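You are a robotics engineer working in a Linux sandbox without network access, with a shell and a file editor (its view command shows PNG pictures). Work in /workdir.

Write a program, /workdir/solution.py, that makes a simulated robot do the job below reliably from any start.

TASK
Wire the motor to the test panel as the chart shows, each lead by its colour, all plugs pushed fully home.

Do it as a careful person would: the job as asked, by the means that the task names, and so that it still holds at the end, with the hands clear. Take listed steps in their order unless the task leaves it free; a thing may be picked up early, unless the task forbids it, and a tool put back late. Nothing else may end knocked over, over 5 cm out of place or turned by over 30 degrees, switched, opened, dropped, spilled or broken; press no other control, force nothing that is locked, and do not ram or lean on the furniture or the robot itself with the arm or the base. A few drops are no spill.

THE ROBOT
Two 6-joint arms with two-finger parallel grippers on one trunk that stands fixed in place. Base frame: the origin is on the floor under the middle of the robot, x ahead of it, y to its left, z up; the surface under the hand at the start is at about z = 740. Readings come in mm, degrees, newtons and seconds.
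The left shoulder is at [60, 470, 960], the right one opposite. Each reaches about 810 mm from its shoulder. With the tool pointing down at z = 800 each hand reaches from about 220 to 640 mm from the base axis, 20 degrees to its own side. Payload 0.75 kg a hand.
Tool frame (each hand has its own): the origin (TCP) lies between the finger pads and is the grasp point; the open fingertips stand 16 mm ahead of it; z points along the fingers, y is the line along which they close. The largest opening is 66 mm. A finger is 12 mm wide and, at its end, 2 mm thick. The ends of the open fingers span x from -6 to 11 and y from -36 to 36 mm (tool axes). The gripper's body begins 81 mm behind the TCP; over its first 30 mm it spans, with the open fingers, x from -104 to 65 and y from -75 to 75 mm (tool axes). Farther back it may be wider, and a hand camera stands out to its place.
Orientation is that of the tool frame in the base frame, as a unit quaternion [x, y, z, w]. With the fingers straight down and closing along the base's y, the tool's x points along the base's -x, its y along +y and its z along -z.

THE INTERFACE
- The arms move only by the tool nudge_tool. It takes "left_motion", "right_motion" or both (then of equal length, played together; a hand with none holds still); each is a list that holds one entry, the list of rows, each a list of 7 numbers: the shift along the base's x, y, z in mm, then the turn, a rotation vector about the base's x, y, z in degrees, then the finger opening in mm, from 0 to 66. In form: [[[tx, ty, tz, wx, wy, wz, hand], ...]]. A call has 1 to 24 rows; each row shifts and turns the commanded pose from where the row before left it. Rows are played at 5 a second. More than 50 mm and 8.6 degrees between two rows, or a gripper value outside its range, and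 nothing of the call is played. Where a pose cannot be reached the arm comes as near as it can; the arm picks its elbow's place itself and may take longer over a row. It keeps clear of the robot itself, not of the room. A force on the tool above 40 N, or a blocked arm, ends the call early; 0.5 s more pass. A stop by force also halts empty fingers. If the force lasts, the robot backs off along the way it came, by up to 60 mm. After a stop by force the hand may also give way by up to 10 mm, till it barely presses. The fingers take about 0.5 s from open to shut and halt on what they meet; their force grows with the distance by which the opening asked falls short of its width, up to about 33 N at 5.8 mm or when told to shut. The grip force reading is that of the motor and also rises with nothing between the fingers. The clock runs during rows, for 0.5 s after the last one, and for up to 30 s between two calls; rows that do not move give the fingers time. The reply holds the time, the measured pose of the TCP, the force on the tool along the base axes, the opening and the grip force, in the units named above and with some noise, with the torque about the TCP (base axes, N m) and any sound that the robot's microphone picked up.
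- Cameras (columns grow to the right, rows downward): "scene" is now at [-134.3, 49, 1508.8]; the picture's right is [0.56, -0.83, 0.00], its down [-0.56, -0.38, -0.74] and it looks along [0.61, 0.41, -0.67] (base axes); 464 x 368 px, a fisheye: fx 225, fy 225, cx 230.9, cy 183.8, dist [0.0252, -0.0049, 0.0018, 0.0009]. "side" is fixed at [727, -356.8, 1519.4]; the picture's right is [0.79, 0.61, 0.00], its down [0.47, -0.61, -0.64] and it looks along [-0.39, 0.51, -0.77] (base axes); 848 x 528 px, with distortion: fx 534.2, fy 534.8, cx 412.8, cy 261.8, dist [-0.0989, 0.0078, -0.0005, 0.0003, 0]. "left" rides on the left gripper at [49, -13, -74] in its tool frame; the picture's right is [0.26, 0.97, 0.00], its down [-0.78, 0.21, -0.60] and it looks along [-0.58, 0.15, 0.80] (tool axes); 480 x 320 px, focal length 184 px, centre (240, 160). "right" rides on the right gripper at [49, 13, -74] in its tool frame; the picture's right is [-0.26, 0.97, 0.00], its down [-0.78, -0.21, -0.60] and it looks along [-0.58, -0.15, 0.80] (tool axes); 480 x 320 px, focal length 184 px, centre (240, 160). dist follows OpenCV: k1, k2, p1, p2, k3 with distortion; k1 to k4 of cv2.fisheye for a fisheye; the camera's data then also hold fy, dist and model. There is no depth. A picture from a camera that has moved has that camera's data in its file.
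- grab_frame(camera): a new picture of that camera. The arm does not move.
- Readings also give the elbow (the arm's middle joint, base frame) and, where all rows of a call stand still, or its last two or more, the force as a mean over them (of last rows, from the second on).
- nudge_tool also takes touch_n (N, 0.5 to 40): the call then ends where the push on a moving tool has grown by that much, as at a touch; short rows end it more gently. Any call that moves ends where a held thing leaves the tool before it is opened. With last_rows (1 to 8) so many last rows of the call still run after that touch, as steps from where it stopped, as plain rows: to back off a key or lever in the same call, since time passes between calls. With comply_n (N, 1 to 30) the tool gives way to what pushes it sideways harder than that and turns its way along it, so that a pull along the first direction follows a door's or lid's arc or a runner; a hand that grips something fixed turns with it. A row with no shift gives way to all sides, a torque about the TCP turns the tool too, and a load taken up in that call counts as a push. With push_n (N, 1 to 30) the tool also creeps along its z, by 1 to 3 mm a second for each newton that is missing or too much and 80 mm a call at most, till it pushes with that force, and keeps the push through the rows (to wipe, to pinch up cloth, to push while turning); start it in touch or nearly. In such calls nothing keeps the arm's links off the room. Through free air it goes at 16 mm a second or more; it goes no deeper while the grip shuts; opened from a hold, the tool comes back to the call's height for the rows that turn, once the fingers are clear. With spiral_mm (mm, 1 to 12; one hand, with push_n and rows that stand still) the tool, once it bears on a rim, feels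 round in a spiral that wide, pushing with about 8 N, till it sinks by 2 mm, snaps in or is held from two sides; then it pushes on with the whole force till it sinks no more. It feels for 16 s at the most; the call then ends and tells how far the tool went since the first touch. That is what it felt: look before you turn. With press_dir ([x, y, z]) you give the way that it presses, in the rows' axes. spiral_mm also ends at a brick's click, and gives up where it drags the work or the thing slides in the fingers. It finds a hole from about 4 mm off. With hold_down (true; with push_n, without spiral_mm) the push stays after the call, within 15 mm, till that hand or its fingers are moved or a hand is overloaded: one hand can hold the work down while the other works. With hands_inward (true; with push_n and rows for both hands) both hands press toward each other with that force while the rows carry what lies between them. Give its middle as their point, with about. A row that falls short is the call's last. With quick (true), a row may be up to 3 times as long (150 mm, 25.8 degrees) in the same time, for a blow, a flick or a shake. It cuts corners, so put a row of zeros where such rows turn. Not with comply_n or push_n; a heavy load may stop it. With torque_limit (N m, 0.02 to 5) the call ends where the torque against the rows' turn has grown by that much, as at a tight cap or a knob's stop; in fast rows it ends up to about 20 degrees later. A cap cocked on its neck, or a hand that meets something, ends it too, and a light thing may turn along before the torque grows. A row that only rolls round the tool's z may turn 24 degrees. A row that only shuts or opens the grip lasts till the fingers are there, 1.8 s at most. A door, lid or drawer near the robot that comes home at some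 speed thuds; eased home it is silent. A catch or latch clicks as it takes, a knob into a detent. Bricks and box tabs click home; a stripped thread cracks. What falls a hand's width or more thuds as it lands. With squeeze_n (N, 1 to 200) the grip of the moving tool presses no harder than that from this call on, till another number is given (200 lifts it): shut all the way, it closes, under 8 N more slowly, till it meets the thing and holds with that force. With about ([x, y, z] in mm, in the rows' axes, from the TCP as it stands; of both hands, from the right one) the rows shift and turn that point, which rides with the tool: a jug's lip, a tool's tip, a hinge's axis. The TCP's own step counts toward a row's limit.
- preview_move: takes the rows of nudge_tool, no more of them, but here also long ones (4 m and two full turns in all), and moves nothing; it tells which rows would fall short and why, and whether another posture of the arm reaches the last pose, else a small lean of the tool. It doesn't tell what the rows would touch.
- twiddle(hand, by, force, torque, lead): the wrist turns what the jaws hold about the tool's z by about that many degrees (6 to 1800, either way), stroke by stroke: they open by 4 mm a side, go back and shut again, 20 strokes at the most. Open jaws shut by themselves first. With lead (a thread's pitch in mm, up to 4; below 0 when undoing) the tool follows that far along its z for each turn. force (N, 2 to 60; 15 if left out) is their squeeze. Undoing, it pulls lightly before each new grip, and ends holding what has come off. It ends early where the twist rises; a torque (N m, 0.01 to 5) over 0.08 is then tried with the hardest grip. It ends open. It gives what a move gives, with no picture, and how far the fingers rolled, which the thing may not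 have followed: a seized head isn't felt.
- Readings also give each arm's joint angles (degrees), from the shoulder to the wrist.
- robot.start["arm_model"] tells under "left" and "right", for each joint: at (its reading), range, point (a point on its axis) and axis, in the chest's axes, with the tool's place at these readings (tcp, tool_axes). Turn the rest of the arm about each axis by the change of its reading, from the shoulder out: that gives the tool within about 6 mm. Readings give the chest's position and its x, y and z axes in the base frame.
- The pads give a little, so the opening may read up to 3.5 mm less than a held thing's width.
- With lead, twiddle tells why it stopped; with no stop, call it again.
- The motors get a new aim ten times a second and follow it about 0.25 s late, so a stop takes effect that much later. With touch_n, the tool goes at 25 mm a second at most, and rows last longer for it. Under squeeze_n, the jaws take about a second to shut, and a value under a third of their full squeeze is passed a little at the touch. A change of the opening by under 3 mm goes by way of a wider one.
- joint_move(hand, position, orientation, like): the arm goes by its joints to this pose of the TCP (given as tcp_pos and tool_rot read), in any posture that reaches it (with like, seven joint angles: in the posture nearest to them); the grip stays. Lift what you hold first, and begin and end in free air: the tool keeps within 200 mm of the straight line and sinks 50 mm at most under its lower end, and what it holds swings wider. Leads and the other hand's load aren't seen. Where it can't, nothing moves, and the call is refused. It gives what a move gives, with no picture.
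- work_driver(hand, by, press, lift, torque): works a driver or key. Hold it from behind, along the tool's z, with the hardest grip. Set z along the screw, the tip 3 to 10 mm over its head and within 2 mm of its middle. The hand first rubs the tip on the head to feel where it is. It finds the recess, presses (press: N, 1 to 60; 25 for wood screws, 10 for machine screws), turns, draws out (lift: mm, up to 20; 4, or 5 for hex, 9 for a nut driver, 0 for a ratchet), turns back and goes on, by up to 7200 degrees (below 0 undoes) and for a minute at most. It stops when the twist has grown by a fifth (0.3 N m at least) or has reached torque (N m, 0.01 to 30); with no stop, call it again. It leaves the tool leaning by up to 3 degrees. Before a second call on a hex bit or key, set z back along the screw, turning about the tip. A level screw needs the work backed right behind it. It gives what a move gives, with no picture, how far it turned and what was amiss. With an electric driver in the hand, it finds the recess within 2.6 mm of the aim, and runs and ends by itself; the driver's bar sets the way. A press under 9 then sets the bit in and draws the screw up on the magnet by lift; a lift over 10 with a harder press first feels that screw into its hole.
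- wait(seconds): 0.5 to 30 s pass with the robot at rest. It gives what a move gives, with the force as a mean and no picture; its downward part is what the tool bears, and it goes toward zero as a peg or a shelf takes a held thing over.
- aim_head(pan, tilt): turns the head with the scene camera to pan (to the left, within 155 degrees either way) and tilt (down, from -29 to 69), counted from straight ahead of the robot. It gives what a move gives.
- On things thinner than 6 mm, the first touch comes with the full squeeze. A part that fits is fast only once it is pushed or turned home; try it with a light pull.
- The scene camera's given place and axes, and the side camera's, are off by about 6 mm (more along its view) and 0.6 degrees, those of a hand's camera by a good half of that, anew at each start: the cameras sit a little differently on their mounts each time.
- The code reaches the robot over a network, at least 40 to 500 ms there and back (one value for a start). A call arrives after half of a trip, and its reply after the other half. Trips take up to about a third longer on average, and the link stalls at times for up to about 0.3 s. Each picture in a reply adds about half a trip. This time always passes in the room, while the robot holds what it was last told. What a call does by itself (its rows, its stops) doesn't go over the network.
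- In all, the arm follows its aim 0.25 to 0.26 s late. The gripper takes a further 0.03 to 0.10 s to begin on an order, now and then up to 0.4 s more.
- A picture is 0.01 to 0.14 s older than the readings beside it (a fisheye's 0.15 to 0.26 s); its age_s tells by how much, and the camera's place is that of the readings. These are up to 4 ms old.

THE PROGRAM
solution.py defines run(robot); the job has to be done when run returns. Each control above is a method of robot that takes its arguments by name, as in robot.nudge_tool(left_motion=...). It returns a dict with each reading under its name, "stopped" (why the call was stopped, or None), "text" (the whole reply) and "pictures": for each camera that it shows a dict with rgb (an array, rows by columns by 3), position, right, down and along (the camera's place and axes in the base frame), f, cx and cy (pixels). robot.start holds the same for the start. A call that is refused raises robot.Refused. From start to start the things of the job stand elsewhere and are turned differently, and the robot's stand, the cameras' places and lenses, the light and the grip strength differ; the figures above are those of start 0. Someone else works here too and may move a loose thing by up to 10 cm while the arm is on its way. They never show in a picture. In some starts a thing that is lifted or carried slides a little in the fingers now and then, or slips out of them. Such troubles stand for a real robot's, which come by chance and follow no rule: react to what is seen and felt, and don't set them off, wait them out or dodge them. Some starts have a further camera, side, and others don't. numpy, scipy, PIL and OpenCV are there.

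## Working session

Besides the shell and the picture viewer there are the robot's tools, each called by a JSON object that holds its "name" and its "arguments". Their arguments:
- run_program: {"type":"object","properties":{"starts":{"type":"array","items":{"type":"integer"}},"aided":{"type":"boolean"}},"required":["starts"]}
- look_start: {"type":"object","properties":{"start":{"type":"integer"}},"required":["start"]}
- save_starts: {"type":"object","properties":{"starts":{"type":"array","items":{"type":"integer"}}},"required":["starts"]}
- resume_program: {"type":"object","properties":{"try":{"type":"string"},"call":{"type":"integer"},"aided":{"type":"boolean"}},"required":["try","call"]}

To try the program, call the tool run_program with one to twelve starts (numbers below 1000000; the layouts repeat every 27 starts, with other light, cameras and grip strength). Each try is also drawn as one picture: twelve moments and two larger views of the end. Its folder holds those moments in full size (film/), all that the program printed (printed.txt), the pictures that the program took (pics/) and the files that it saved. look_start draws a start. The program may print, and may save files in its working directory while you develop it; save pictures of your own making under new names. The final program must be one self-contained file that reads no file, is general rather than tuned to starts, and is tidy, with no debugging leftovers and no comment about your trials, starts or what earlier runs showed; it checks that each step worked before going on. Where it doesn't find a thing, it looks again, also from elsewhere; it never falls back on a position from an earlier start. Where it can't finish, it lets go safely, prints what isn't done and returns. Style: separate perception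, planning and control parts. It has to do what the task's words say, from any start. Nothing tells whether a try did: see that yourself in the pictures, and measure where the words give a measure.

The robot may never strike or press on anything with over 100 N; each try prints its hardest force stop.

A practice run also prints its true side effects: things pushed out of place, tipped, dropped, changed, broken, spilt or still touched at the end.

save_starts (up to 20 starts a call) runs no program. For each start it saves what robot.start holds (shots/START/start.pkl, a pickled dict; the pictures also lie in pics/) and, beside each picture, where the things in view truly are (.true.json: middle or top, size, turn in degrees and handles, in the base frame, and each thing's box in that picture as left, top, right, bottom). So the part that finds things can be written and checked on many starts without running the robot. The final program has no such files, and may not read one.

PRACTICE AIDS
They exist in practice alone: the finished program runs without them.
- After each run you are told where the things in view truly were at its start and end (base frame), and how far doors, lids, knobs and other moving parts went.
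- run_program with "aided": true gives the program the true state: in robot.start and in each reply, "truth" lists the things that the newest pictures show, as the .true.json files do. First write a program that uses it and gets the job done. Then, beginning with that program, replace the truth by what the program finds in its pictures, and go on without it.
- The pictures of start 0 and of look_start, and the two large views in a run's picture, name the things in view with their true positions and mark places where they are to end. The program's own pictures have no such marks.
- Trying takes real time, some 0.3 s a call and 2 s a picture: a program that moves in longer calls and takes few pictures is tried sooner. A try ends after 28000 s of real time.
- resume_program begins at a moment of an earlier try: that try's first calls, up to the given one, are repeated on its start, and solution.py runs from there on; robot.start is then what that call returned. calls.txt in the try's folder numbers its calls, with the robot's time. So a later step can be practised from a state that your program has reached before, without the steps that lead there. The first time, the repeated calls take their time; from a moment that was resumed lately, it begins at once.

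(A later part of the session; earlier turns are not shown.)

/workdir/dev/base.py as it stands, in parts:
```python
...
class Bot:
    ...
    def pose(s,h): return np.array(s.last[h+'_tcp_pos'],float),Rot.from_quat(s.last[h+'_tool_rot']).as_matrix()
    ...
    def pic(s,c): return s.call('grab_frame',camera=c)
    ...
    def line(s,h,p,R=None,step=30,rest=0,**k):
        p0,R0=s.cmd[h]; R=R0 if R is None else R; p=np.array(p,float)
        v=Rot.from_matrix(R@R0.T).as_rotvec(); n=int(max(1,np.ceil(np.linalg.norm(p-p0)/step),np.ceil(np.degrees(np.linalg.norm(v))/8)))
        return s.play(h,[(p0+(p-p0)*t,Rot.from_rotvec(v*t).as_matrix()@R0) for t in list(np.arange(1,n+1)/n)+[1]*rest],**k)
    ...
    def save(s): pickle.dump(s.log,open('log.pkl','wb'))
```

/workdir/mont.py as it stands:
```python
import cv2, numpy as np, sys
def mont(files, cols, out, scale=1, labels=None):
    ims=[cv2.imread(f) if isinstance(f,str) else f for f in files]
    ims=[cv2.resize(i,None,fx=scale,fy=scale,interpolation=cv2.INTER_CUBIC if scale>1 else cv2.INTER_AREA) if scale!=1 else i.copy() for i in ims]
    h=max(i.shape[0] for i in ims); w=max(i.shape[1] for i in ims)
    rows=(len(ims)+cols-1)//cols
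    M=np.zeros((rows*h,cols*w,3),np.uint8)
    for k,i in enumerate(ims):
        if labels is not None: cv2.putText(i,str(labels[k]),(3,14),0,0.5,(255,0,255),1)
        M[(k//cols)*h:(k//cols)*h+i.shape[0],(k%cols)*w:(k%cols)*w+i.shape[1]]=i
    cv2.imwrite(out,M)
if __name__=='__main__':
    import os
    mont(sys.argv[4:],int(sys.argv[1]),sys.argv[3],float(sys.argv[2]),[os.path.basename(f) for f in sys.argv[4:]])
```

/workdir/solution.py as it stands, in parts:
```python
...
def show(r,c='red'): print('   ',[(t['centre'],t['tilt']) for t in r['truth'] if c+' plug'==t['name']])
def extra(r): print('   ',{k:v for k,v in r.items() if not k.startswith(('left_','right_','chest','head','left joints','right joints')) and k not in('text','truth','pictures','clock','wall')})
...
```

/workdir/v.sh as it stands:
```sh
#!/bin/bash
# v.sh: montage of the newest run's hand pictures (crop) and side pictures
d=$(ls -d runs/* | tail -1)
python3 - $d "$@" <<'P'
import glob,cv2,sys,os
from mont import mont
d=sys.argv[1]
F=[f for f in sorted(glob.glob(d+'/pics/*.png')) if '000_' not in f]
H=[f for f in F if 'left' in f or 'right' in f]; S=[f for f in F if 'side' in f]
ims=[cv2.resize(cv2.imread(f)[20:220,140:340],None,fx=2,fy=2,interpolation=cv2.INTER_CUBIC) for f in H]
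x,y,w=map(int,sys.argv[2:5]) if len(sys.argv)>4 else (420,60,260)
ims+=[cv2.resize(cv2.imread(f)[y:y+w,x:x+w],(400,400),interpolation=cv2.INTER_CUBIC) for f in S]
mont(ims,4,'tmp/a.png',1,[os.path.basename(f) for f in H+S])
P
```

View /workdir/tmp/a.png

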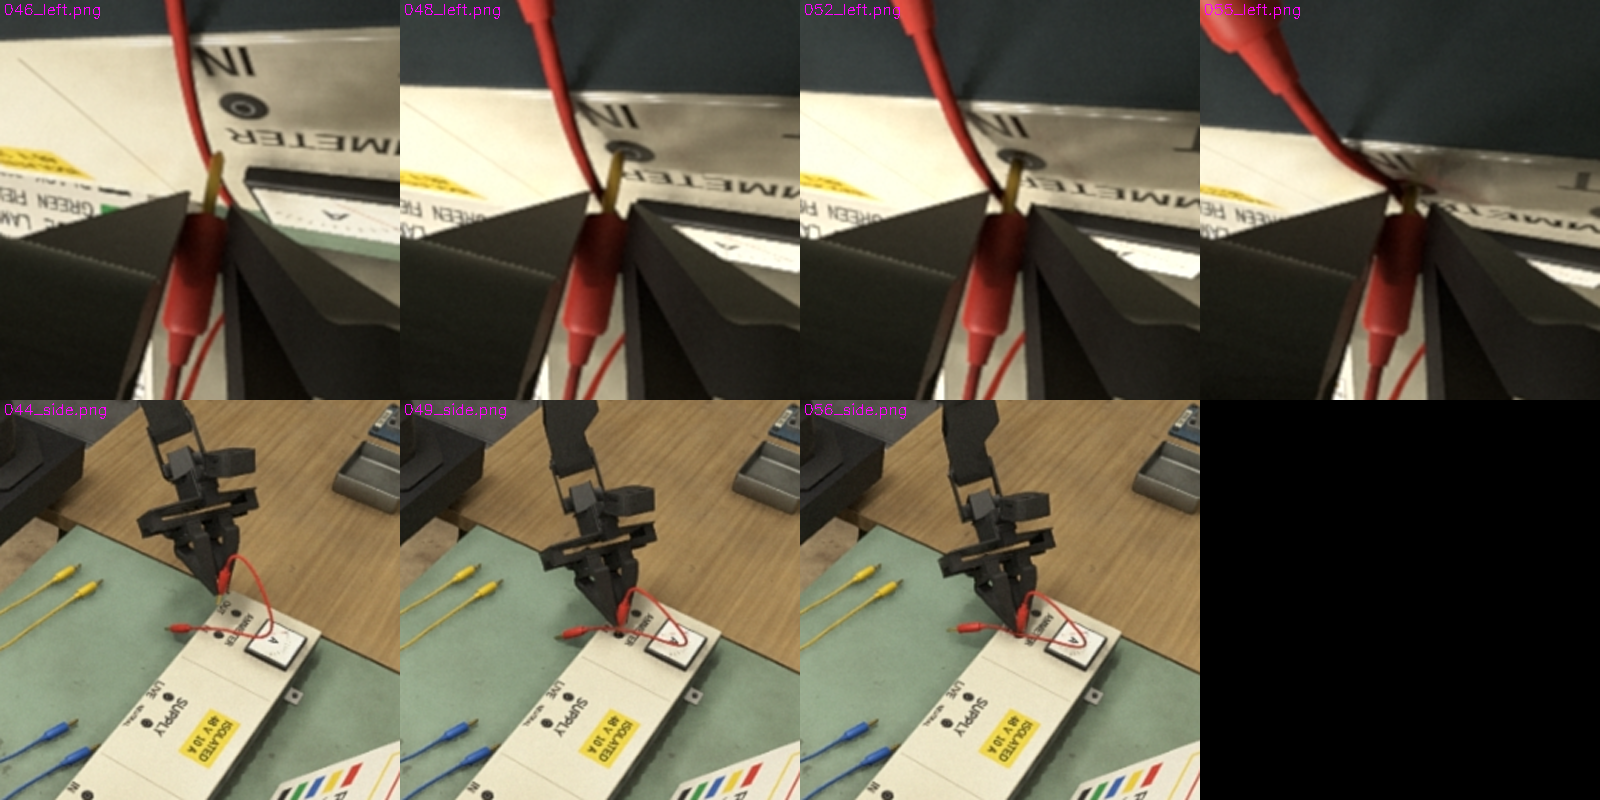

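```bash
cd /workdir; head -3 dev/e4.py | head -2 >> dev/base.py; cat > dev/e4.py <<'E'
def run(robot):
    b=Bot(robot)
    try:
        h='left'; b.w[h]=0
        b.line(h,b.cmd[h][0]+[2,-.5,0])
        for i in range(14):
            r=b.line(h,b.cmd[h][0]+[0,0,-3]); show(b.pic(h))
            if r['stopped']: break
        b.pic('side')
        b.line(h,b.cmd[h][0],width=24); show(b.pic(h))
        b.line(h,b.cmd[h][0]-b.cmd[h][1][:,2]*50,step=10); show(b.pic(h)); b.pic('side')
    finally: b.save()
E
cat dev/base.py dev/e4.py > solution.py; cat runs/007_start0/calls.txt | tail -12
```

```text
34 46.8 s grab_frame
35 46.9 s grab_frame
36 48.8 s nudge_tool
37 48.8 s grab_frame
38 50.2 s nudge_tool
39 50.3 s grab_frame
40 50.4 s grab_frame
41 52.1 s nudge_tool
42 52.1 s grab_frame
43 70.2 s nudge_tool
44 70.2 s grab_frame
45 70.3 s grab_frame
```

{"name": "resume_program", "arguments": {"try": "runs/007_start0", "call": 42, "aided": true}}

```text
start 0: the program ran to its end; ended at 66 s after 29 calls; force stops 1, the hardest at 40 N; side effects: none; picture: runs/008_start0/film.png
truly, at the start (base frame, mm): red test lead middle [364.0, 362.0, 743.0]; red plug middle [401.0, 448.0, 746.0], turned 142.0 degrees; red plug middle [436.0, 421.0, 746.0], turned -32.0 degrees; yellow test lead middle [261.0, 289.0, 742.0]; yellow plug middle [269.0, 426.0, 746.0], turned 167.0 degrees; yellow plug middle [312.0, 417.0, 746.0], turned -12.0 degrees; blue test lead middle [400.0, 63.0, 743.0]; blue plug middle [420.0, 184.0, 746.0], turned -19.0 degrees; blue plug middle [461.0, 169.0, 746.0], turned -22.0 degrees; green test lead middle [422.0, -7.0, 744.0]; green plug middle [391.0, -81.0, 746.0], turned -34.0 degrees; green plug middle [432.0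, -93.0, 746.0], turned -6.0 degrees; black test lead middle [250.0, 5.0, 742.0]; black plug middle [282.0, -123.0, 746.0], turned -156.0 degrees; black plug middle [323.0, -105.0, 746.0], turned -156.0 degrees; rewound motor middle [537.0, -132.0, 785.0], turned -96.0 degrees
truly, at the end (base frame, mm): red test lead middle [536.0, 400.0, 817.0]; red plug middle [509.0, 405.0, 803.0], turned -33.0 degrees; red plug middle [441.0, 400.0, 758.0], turned -86.0 degrees; yellow test lead middle [261.0, 289.0, 742.0]; yellow plug middle [269.0, 426.0, 746.0], turned 167.0 degrees; yellow plug middle [312.0, 417.0, 746.0], turned -12.0 degrees; blue test lead middle [400.0, 63.0, 743.0]; blue plug middle [420.0, 184.0, 746.0], turned -19.0 degrees; blue plug middle [461.0, 169.0, 746.0], turned -22.0 degrees; green test lead middle [422.0, -7.0, 744.0]; green plug middle [391.0, -81.0, 746.0], turned -34.0 degrees; green plug middle [432.0, -93.0, 746.0], turned -6.0 degrees; black test lead middle [250.0, 5.0, 742.0]; black plug middle [282.0, -123.0, 746.0], turned -156.0 degrees; black plug middle [323.0, -105.0, 746.0], turned -156.0 degrees; rewound motor middle [537.0, -132.0, 785.0], turned -96.0 degrees

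    [([510.0, 406.0, 807.0], 3), ([447.0, 392.0, 765.0], 56)]
8 left t 56.4 wall 2.1 p [489.2 413.  798.4] err [-1.2  0.3  5.1] [ 0.4 -0.1 -0.1] F [-7.0, 0.5, 6.7] w 10.4 33.1 q [  -4.1   25.8  131.8  127.3   33.5 -155.7]  []
    [([510.0, 406.0, 804.0], 3), ([445.0, 392.0, 770.0], 62)]
10 left t 57.3 wall 2.2 p [490.  412.7 797.4] err [-0.4  0.   7.1] [ 0.3 -0.4 -0.2] F [-12.3, 2.0, 14.2] w 10.2 33.3 q [  -4.1   26.2  131.7  127.9   34.  -156.3]  []
    [([510.0, 406.0, 804.0], 2), ([445.0, 393.0, 770.0], 63)]
12 left t 58.1 wall 2.2 p [490.8 412.1 797. ] err [ 0.4 -0.6  9.7] [ 0.2 -0.7 -0.2] F [-14.7, 2.9, 16.9] w 10.2 33.0 q [  -4.1   26.5  131.7  128.3   34.5 -156.9]  []
    [([511.0, 405.0, 804.0], 2), ([446.0, 394.0, 771.0], 63)]
14 left t 59.1 wall 2.1 p [491.2 411.8 796.7] err [ 0.8 -0.9 12.4] [-0.1 -1.1 -0.3] F [-17.6, 2.2, 20.8] w 10.2 33.4 q [  -4.2   26.8  131.6  128.7   35.1 -157.5]  []
    [([512.0, 405.0, 803.0], 4), ([446.0, 394.0, 771.0], 63)]
16 left t 60.0 wall 2.2 p [492.  411.  795.7] err [ 1.6 -1.7 14.4] [-0.1 -1.4 -0.4] F [-17.5, 2.0, 21.0] w 10.4 32.8 q [  -4.1   27.1  131.5  129.3   35.5 -158.2]  []
    [([513.0, 404.0, 803.0], 6), ([447.0, 395.0, 771.0], 63)]
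18 left t 60.9 wall 2.2 p [492.7 410.8 795.3] err [ 2.3 -1.9 17. ] [-0.2 -1.7 -0.5] F [-21.7, 2.0, 26.5] w 10.4 33.2 q [  -4.1   27.4  131.5  129.8   36.  -158.9]  []
    [([513.0, 404.0, 803.0], 8), ([447.0, 395.0, 772.0], 64)]
20 left t 61.8 wall 2.0 p [493.2 410.5 795. ] err [ 2.8 -2.2 19.7] [-0.2 -2.  -0.6] F [-24.9, 3.0, 30.0] w 10.4 32.5 q [  -4.2   27.6  131.5  130.    36.3 -159.2]  []
    [([514.0, 404.0, 803.0], 9), ([448.0, 395.0, 772.0], 64)]
22 left t 62.9 wall 2.4 p [493.2 410.1 795.5] err [ 2.8 -2.6 23.2] [-0.4 -2.2 -0.8] F [-8.4, 2.4, 6.9] w 10.4 33.2 q [  -4.2   27.6  131.5  130.1   36.7 -159.5] stopped in row 1 (left hand): the force on the tool passed its limit at 40 N (the readings are from after the stop); the commanded pose is now the measured one []
    [([514.0, 404.0, 803.0], 11), ([448.0, 395.0, 772.0], 65)]
25 left t 64.0 wall 2.2 p [493.9 411.3 796.8] err [0.7 1.2 1.3] [-0.1 -0.2  0.2] F [-2.7, -0.4, 3.1] w 23.6 0.1 q [  -4.3   27.5  131.5  130.3   36.7 -159.5]  []
    [([509.0, 405.0, 803.0], 2), ([446.0, 399.0, 771.0], 64)]
27 left t 65.7 wall 3.2 p [459.1 430.4 819.3] err [-0.3 -0.2 -6.8] [ 0.2  0.7 -0. ] F [6.4, 0.1, -4.2] w 23.5 0.0 q [  -8.9   19.8  138.4  122.6   36.9 -155.9]  []
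    [([509.0, 405.0, 803.0], 2), ([441.0, 400.0, 758.0], 52)]
```

```bash
cd /workdir; ./v.sh
```

```text
(no output)
```

View /workdir/tmp/a.png

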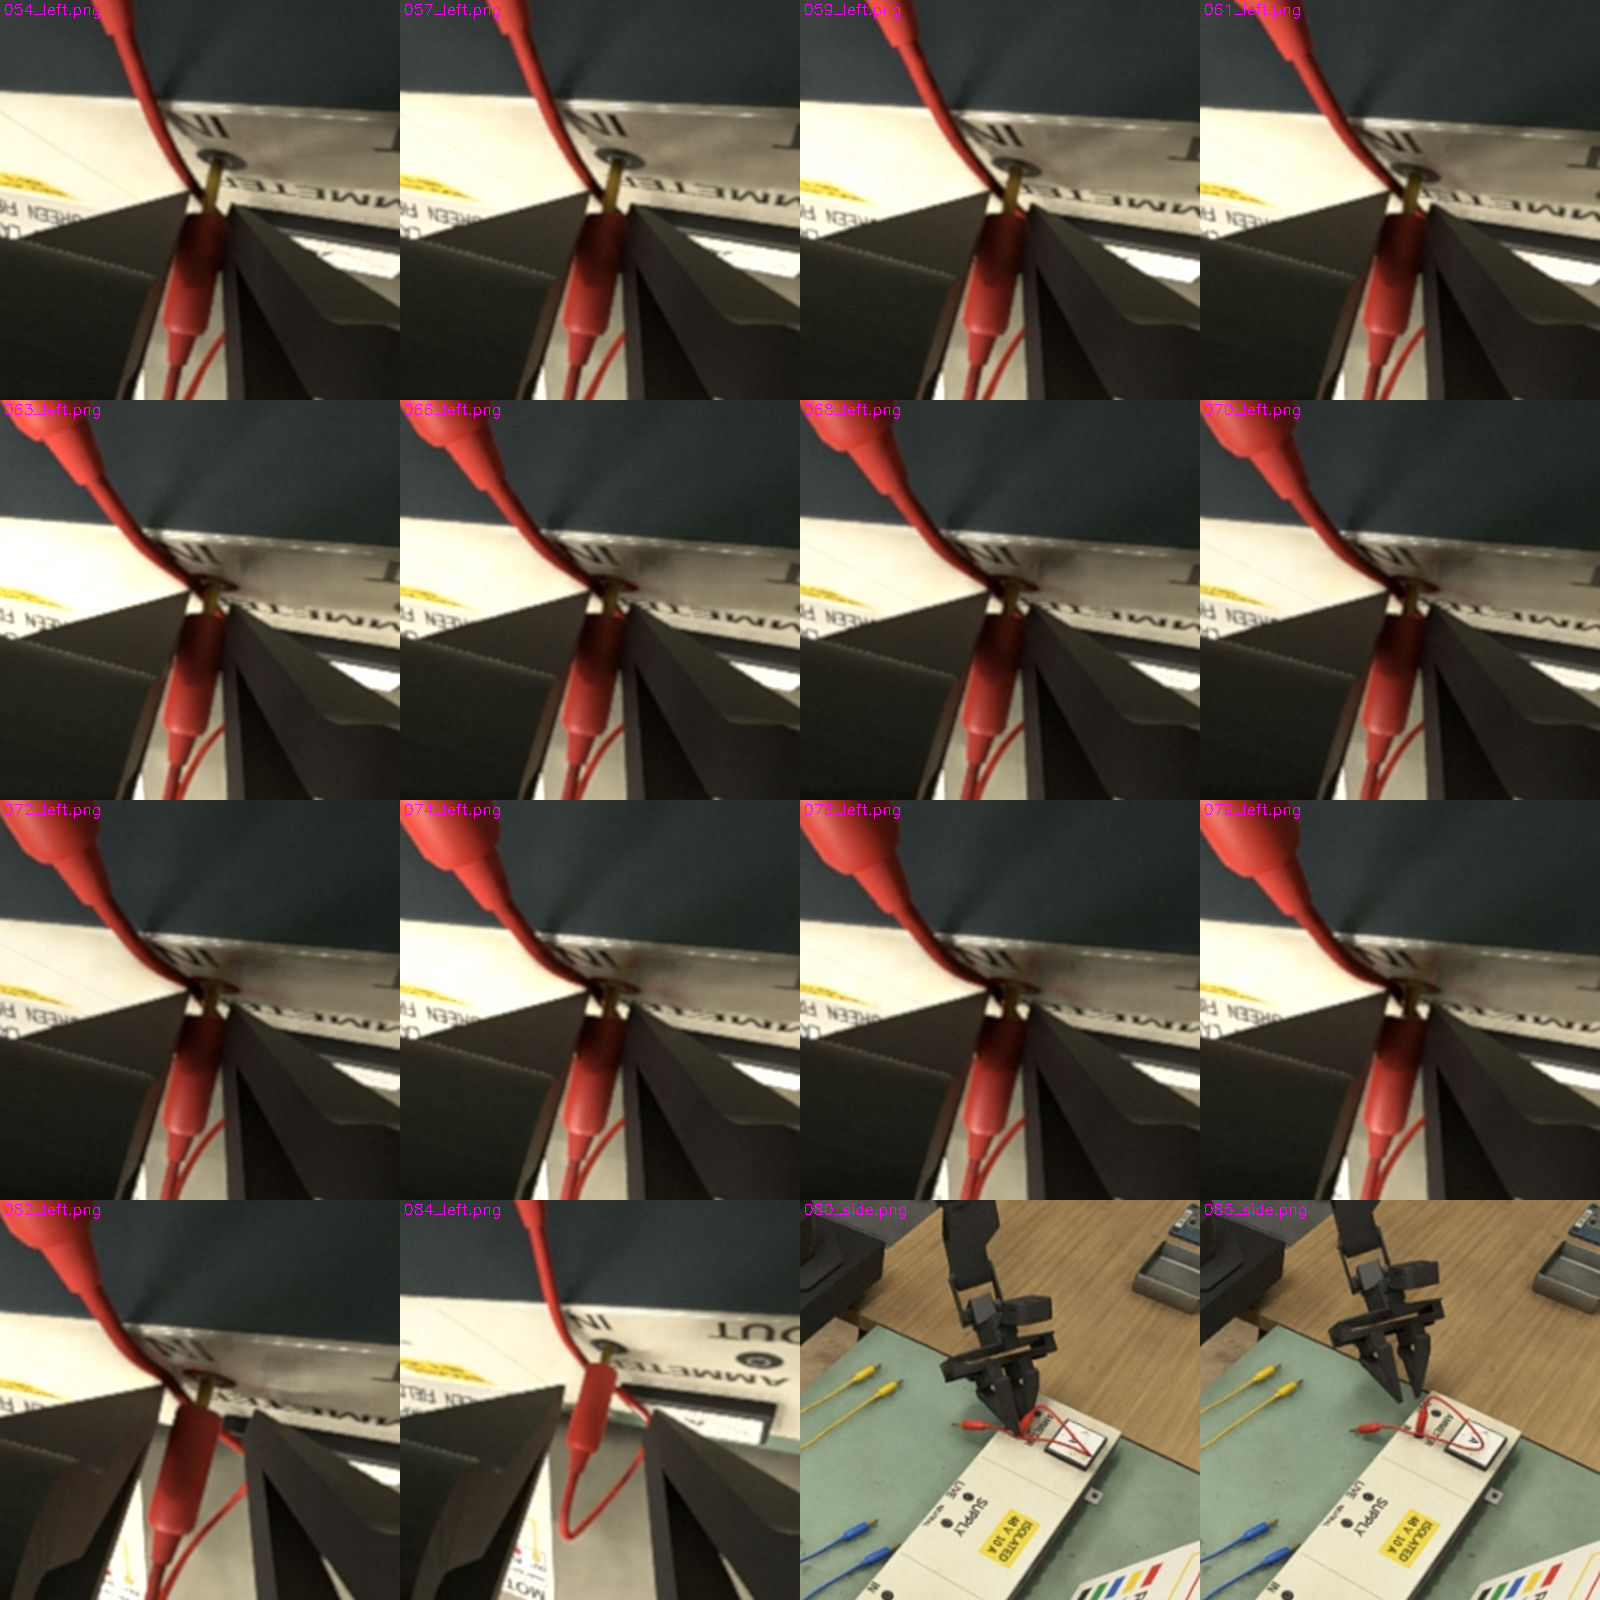

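```bash
cd /workdir; cat > dev/e4.py <<'E'
def run(robot):
    b=Bot(robot)
    try:
        h='left'; b.w[h]=24
        b.line(h,b.cmd[h][0]+[-3,1,15],step=5)
        b.line(h,b.cmd[h][0]+[0,0,-4],step=5)
        b.line(h,b.cmd[h][0],width=0); show(b.pic(h))
        for i in range(9):
            r=b.line(h,b.cmd[h][0]+[0,0,-3]); extra(r); show(b.pic(h))
            if r['stopped']: break
        b.line(h,b.cmd[h][0]+[0,0,(b.pose(h)[0]-b.cmd[h][0])[2]-3])
        b.line(h,b.cmd[h][0],width=24); show(b.pic(h))
        b.line(h,b.cmd[h][0]-b.cmd[h][1][:,2]*50,step=10); show(b.pic(h)); b.pic('side')
    finally: b.save()
E
cat dev/base.py dev/e4.py > solution.py; cat runs/008_start0/calls.txt | tail -6
```

```text
66 63.0 s grab_frame
67 64.0 s nudge_tool
68 64.1 s grab_frame
69 65.7 s nudge_tool
70 65.8 s grab_frame
71 65.9 s grab_frame
```

{"name": "resume_program", "arguments": {"try": "runs/008_start0", "call": 68, "aided": true}}

```text
start 0: the program ran to its end; ended at 79 s after 28 calls; force stops 1, the hardest at 40 N; side effects: none; picture: runs/009_start0/film.png
truly, at the start (base frame, mm): red test lead middle [364.0, 362.0, 743.0]; red plug middle [401.0, 448.0, 746.0], turned 142.0 degrees; red plug middle [436.0, 421.0, 746.0], turned -32.0 degrees; yellow test lead middle [261.0, 289.0, 742.0]; yellow plug middle [269.0, 426.0, 746.0], turned 167.0 degrees; yellow plug middle [312.0, 417.0, 746.0], turned -12.0 degrees; blue test lead middle [400.0, 63.0, 743.0]; blue plug middle [420.0, 184.0, 746.0], turned -19.0 degrees; blue plug middle [461.0, 169.0, 746.0], turned -22.0 degrees; green test lead middle [422.0, -7.0, 744.0]; green plug middle [391.0, -81.0, 746.0], turned -34.0 degrees; green plug middle [432.0, -93.0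, 746.0], turned -6.0 degrees; black test lead middle [250.0, 5.0, 742.0]; black plug middle [282.0, -123.0, 746.0], turned -156.0 degrees; black plug middle [323.0, -105.0, 746.0], turned -156.0 degrees; rewound motor middle [537.0, -132.0, 785.0], turned -96.0 degrees
truly, at the end (base frame, mm): red test lead middle [540.0, 390.0, 813.0]; red plug middle [510.0, 405.0, 795.0], turned -33.0 degrees; red plug middle [448.0, 401.0, 759.0], turned -110.0 degrees; yellow test lead middle [261.0, 289.0, 742.0]; yellow plug middle [269.0, 426.0, 746.0], turned 167.0 degrees; yellow plug middle [312.0, 417.0, 746.0], turned -12.0 degrees; blue test lead middle [400.0, 63.0, 743.0]; blue plug middle [420.0, 184.0, 746.0], turned -19.0 degrees; blue plug middle [461.0, 169.0, 746.0], turned -22.0 degrees; green test lead middle [422.0, -7.0, 744.0]; green plug middle [391.0, -81.0, 746.0], turned -34.0 degrees; green plug middle [432.0, -93.0, 746.0], turned -6.0 degrees; black test lead middle [250.0, 5.0, 742.0]; black plug middle [282.0, -123.0, 746.0], turned -156.0 degrees; black plug middle [323.0, -105.0, 746.0], turned -156.0 degrees; rewound motor middle [537.0, -132.0, 785.0], turned -96.0 degrees
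, 'stops so far': '1, the hardest at 40 N'}
    [([509.0, 406.0, 802.0], 3), ([450.0, 398.0, 759.0], 49)]
11 left t 70.9 wall 1.7 p [491.  411.4 800.6] err [-0.2 -1.   4.6] [ 0.1 -0.1 -0.6] F [-8.8, 1.5, 9.8] w 10.4 32.7 q [  -4.6   26.6  132.2  129.3   36.9 -159.1]  []
    {'stopped': None, 'stops so far': '1, the hardest at 40 N'}
    [([510.0, 406.0, 801.0], 2), ([450.0, 398.0, 759.0], 49)]
13 left t 71.8 wall 1.7 p [491.  411.2 799. ] err [-0.2 -1.2  6. ] [ 0.  -0.5 -0.6] F [-11.1, 0.8, 12.8] w 10.4 33.0 q [  -4.6   27.   132.2  129.9   37.4 -160. ]  []
    {'stopped': None, 'stops so far': '1, the hardest at 40 N'}
    [([510.0, 406.0, 800.0], 2), ([450.0, 398.0, 759.0], 49)]
15 left t 72.6 wall 1.7 p [490.9 410.9 796.3] err [-0.3 -1.5  6.3] [-0.1 -0.5 -0.6] F [-9.0, -0.1, 11.1] w 10.4 32.6 q [  -4.6   27.6  132.2  130.6   37.9 -160.7]  []
    {'stopped': None, 'stops so far': '1, the hardest at 40 N'}
    [([510.0, 406.0, 797.0], 2), ([450.0, 399.0, 759.0], 49)]
17 left t 73.5 wall 2.6 p [490.8 410.9 794.4] err [-0.4 -1.5  7.4] [-0.1 -0.6 -0.5] F [-12.0, 1.0, 14.5] w 10.4 32.7 q [  -4.5   28.1  132.1  131.1   38.2 -161.3]  []
    {'stopped': None, 'heard': 'snap', 'stops so far': '1, the hardest at 40 N'}
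    [([510.0, 406.0, 795.0], 2), ([449.0, 400.0, 760.0], 50)]
19 left t 74.4 wall 1.9 p [491.4 410.2 793.7] err [ 0.2 -2.2  9.7] [-0.1 -1.1 -0.6] F [-16.8, 2.7, 20.0] w 10.4 33.0 q [  -4.5   28.4  132.1  131.6   38.8 -162. ]  []
    {'stopped': None, 'stops so far': '1, the hardest at 40 N'}
    [([510.0, 405.0, 795.0], 1), ([449.0, 400.0, 761.0], 50)]
21 left t 75.3 wall 2.1 p [491.7 410.  793.5] err [ 0.5 -2.4 12.5] [-0.2 -1.2 -0.8] F [-20.4, 2.3, 25.2] w 10.4 32.8 q [  -4.6   28.6  132.1  131.7   39.1 -162.4]  []
    {'stopped': None, 'stops so far': '1, the hardest at 40 N'}
    [([511.0, 405.0, 795.0], 1), ([449.0, 400.0, 761.0], 51)]
23 left t 76.1 wall 2.0 p [491.7 410.1 794. ] err [ 0.5 -2.3  3.5] [-0.3 -0.9 -0.8] F [-6.3, -0.6, 9.4] w 10.4 33.3 q [  -4.6   28.4  132.   131.1   38.8 -161.6]  []
24 left t 77.4 wall 2.9 p [490.8 407.8 794.1] err [-0.4 -4.6  3.6] [-0.1 -0.8 -1.3] F [-10.0, -1.2, 9.7] w 23.5 0.2 q [  -4.3   28.2  132.   130.6   38.5 -161.3]  []
    [([510.0, 405.0, 795.0], 0), ([448.0, 401.0, 759.0], 51)]
26 left t 79.1 wall 2.3 p [456.7 430.5 814.2] err [-0.4 -2.2 -6.7] [-0.   0.9 -0.5] F [5.4, -0.2, -6.6] w 24.5 0.1 q [  -9.2   20.8  138.8  123.6   38.  -157.4]  []
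    [([510.0, 405.0, 795.0], 0), ([448.0, 401.0, 759.0], 51)]
```

```bash
cd /workdir; ./v.sh
```

```text
(no output)
```

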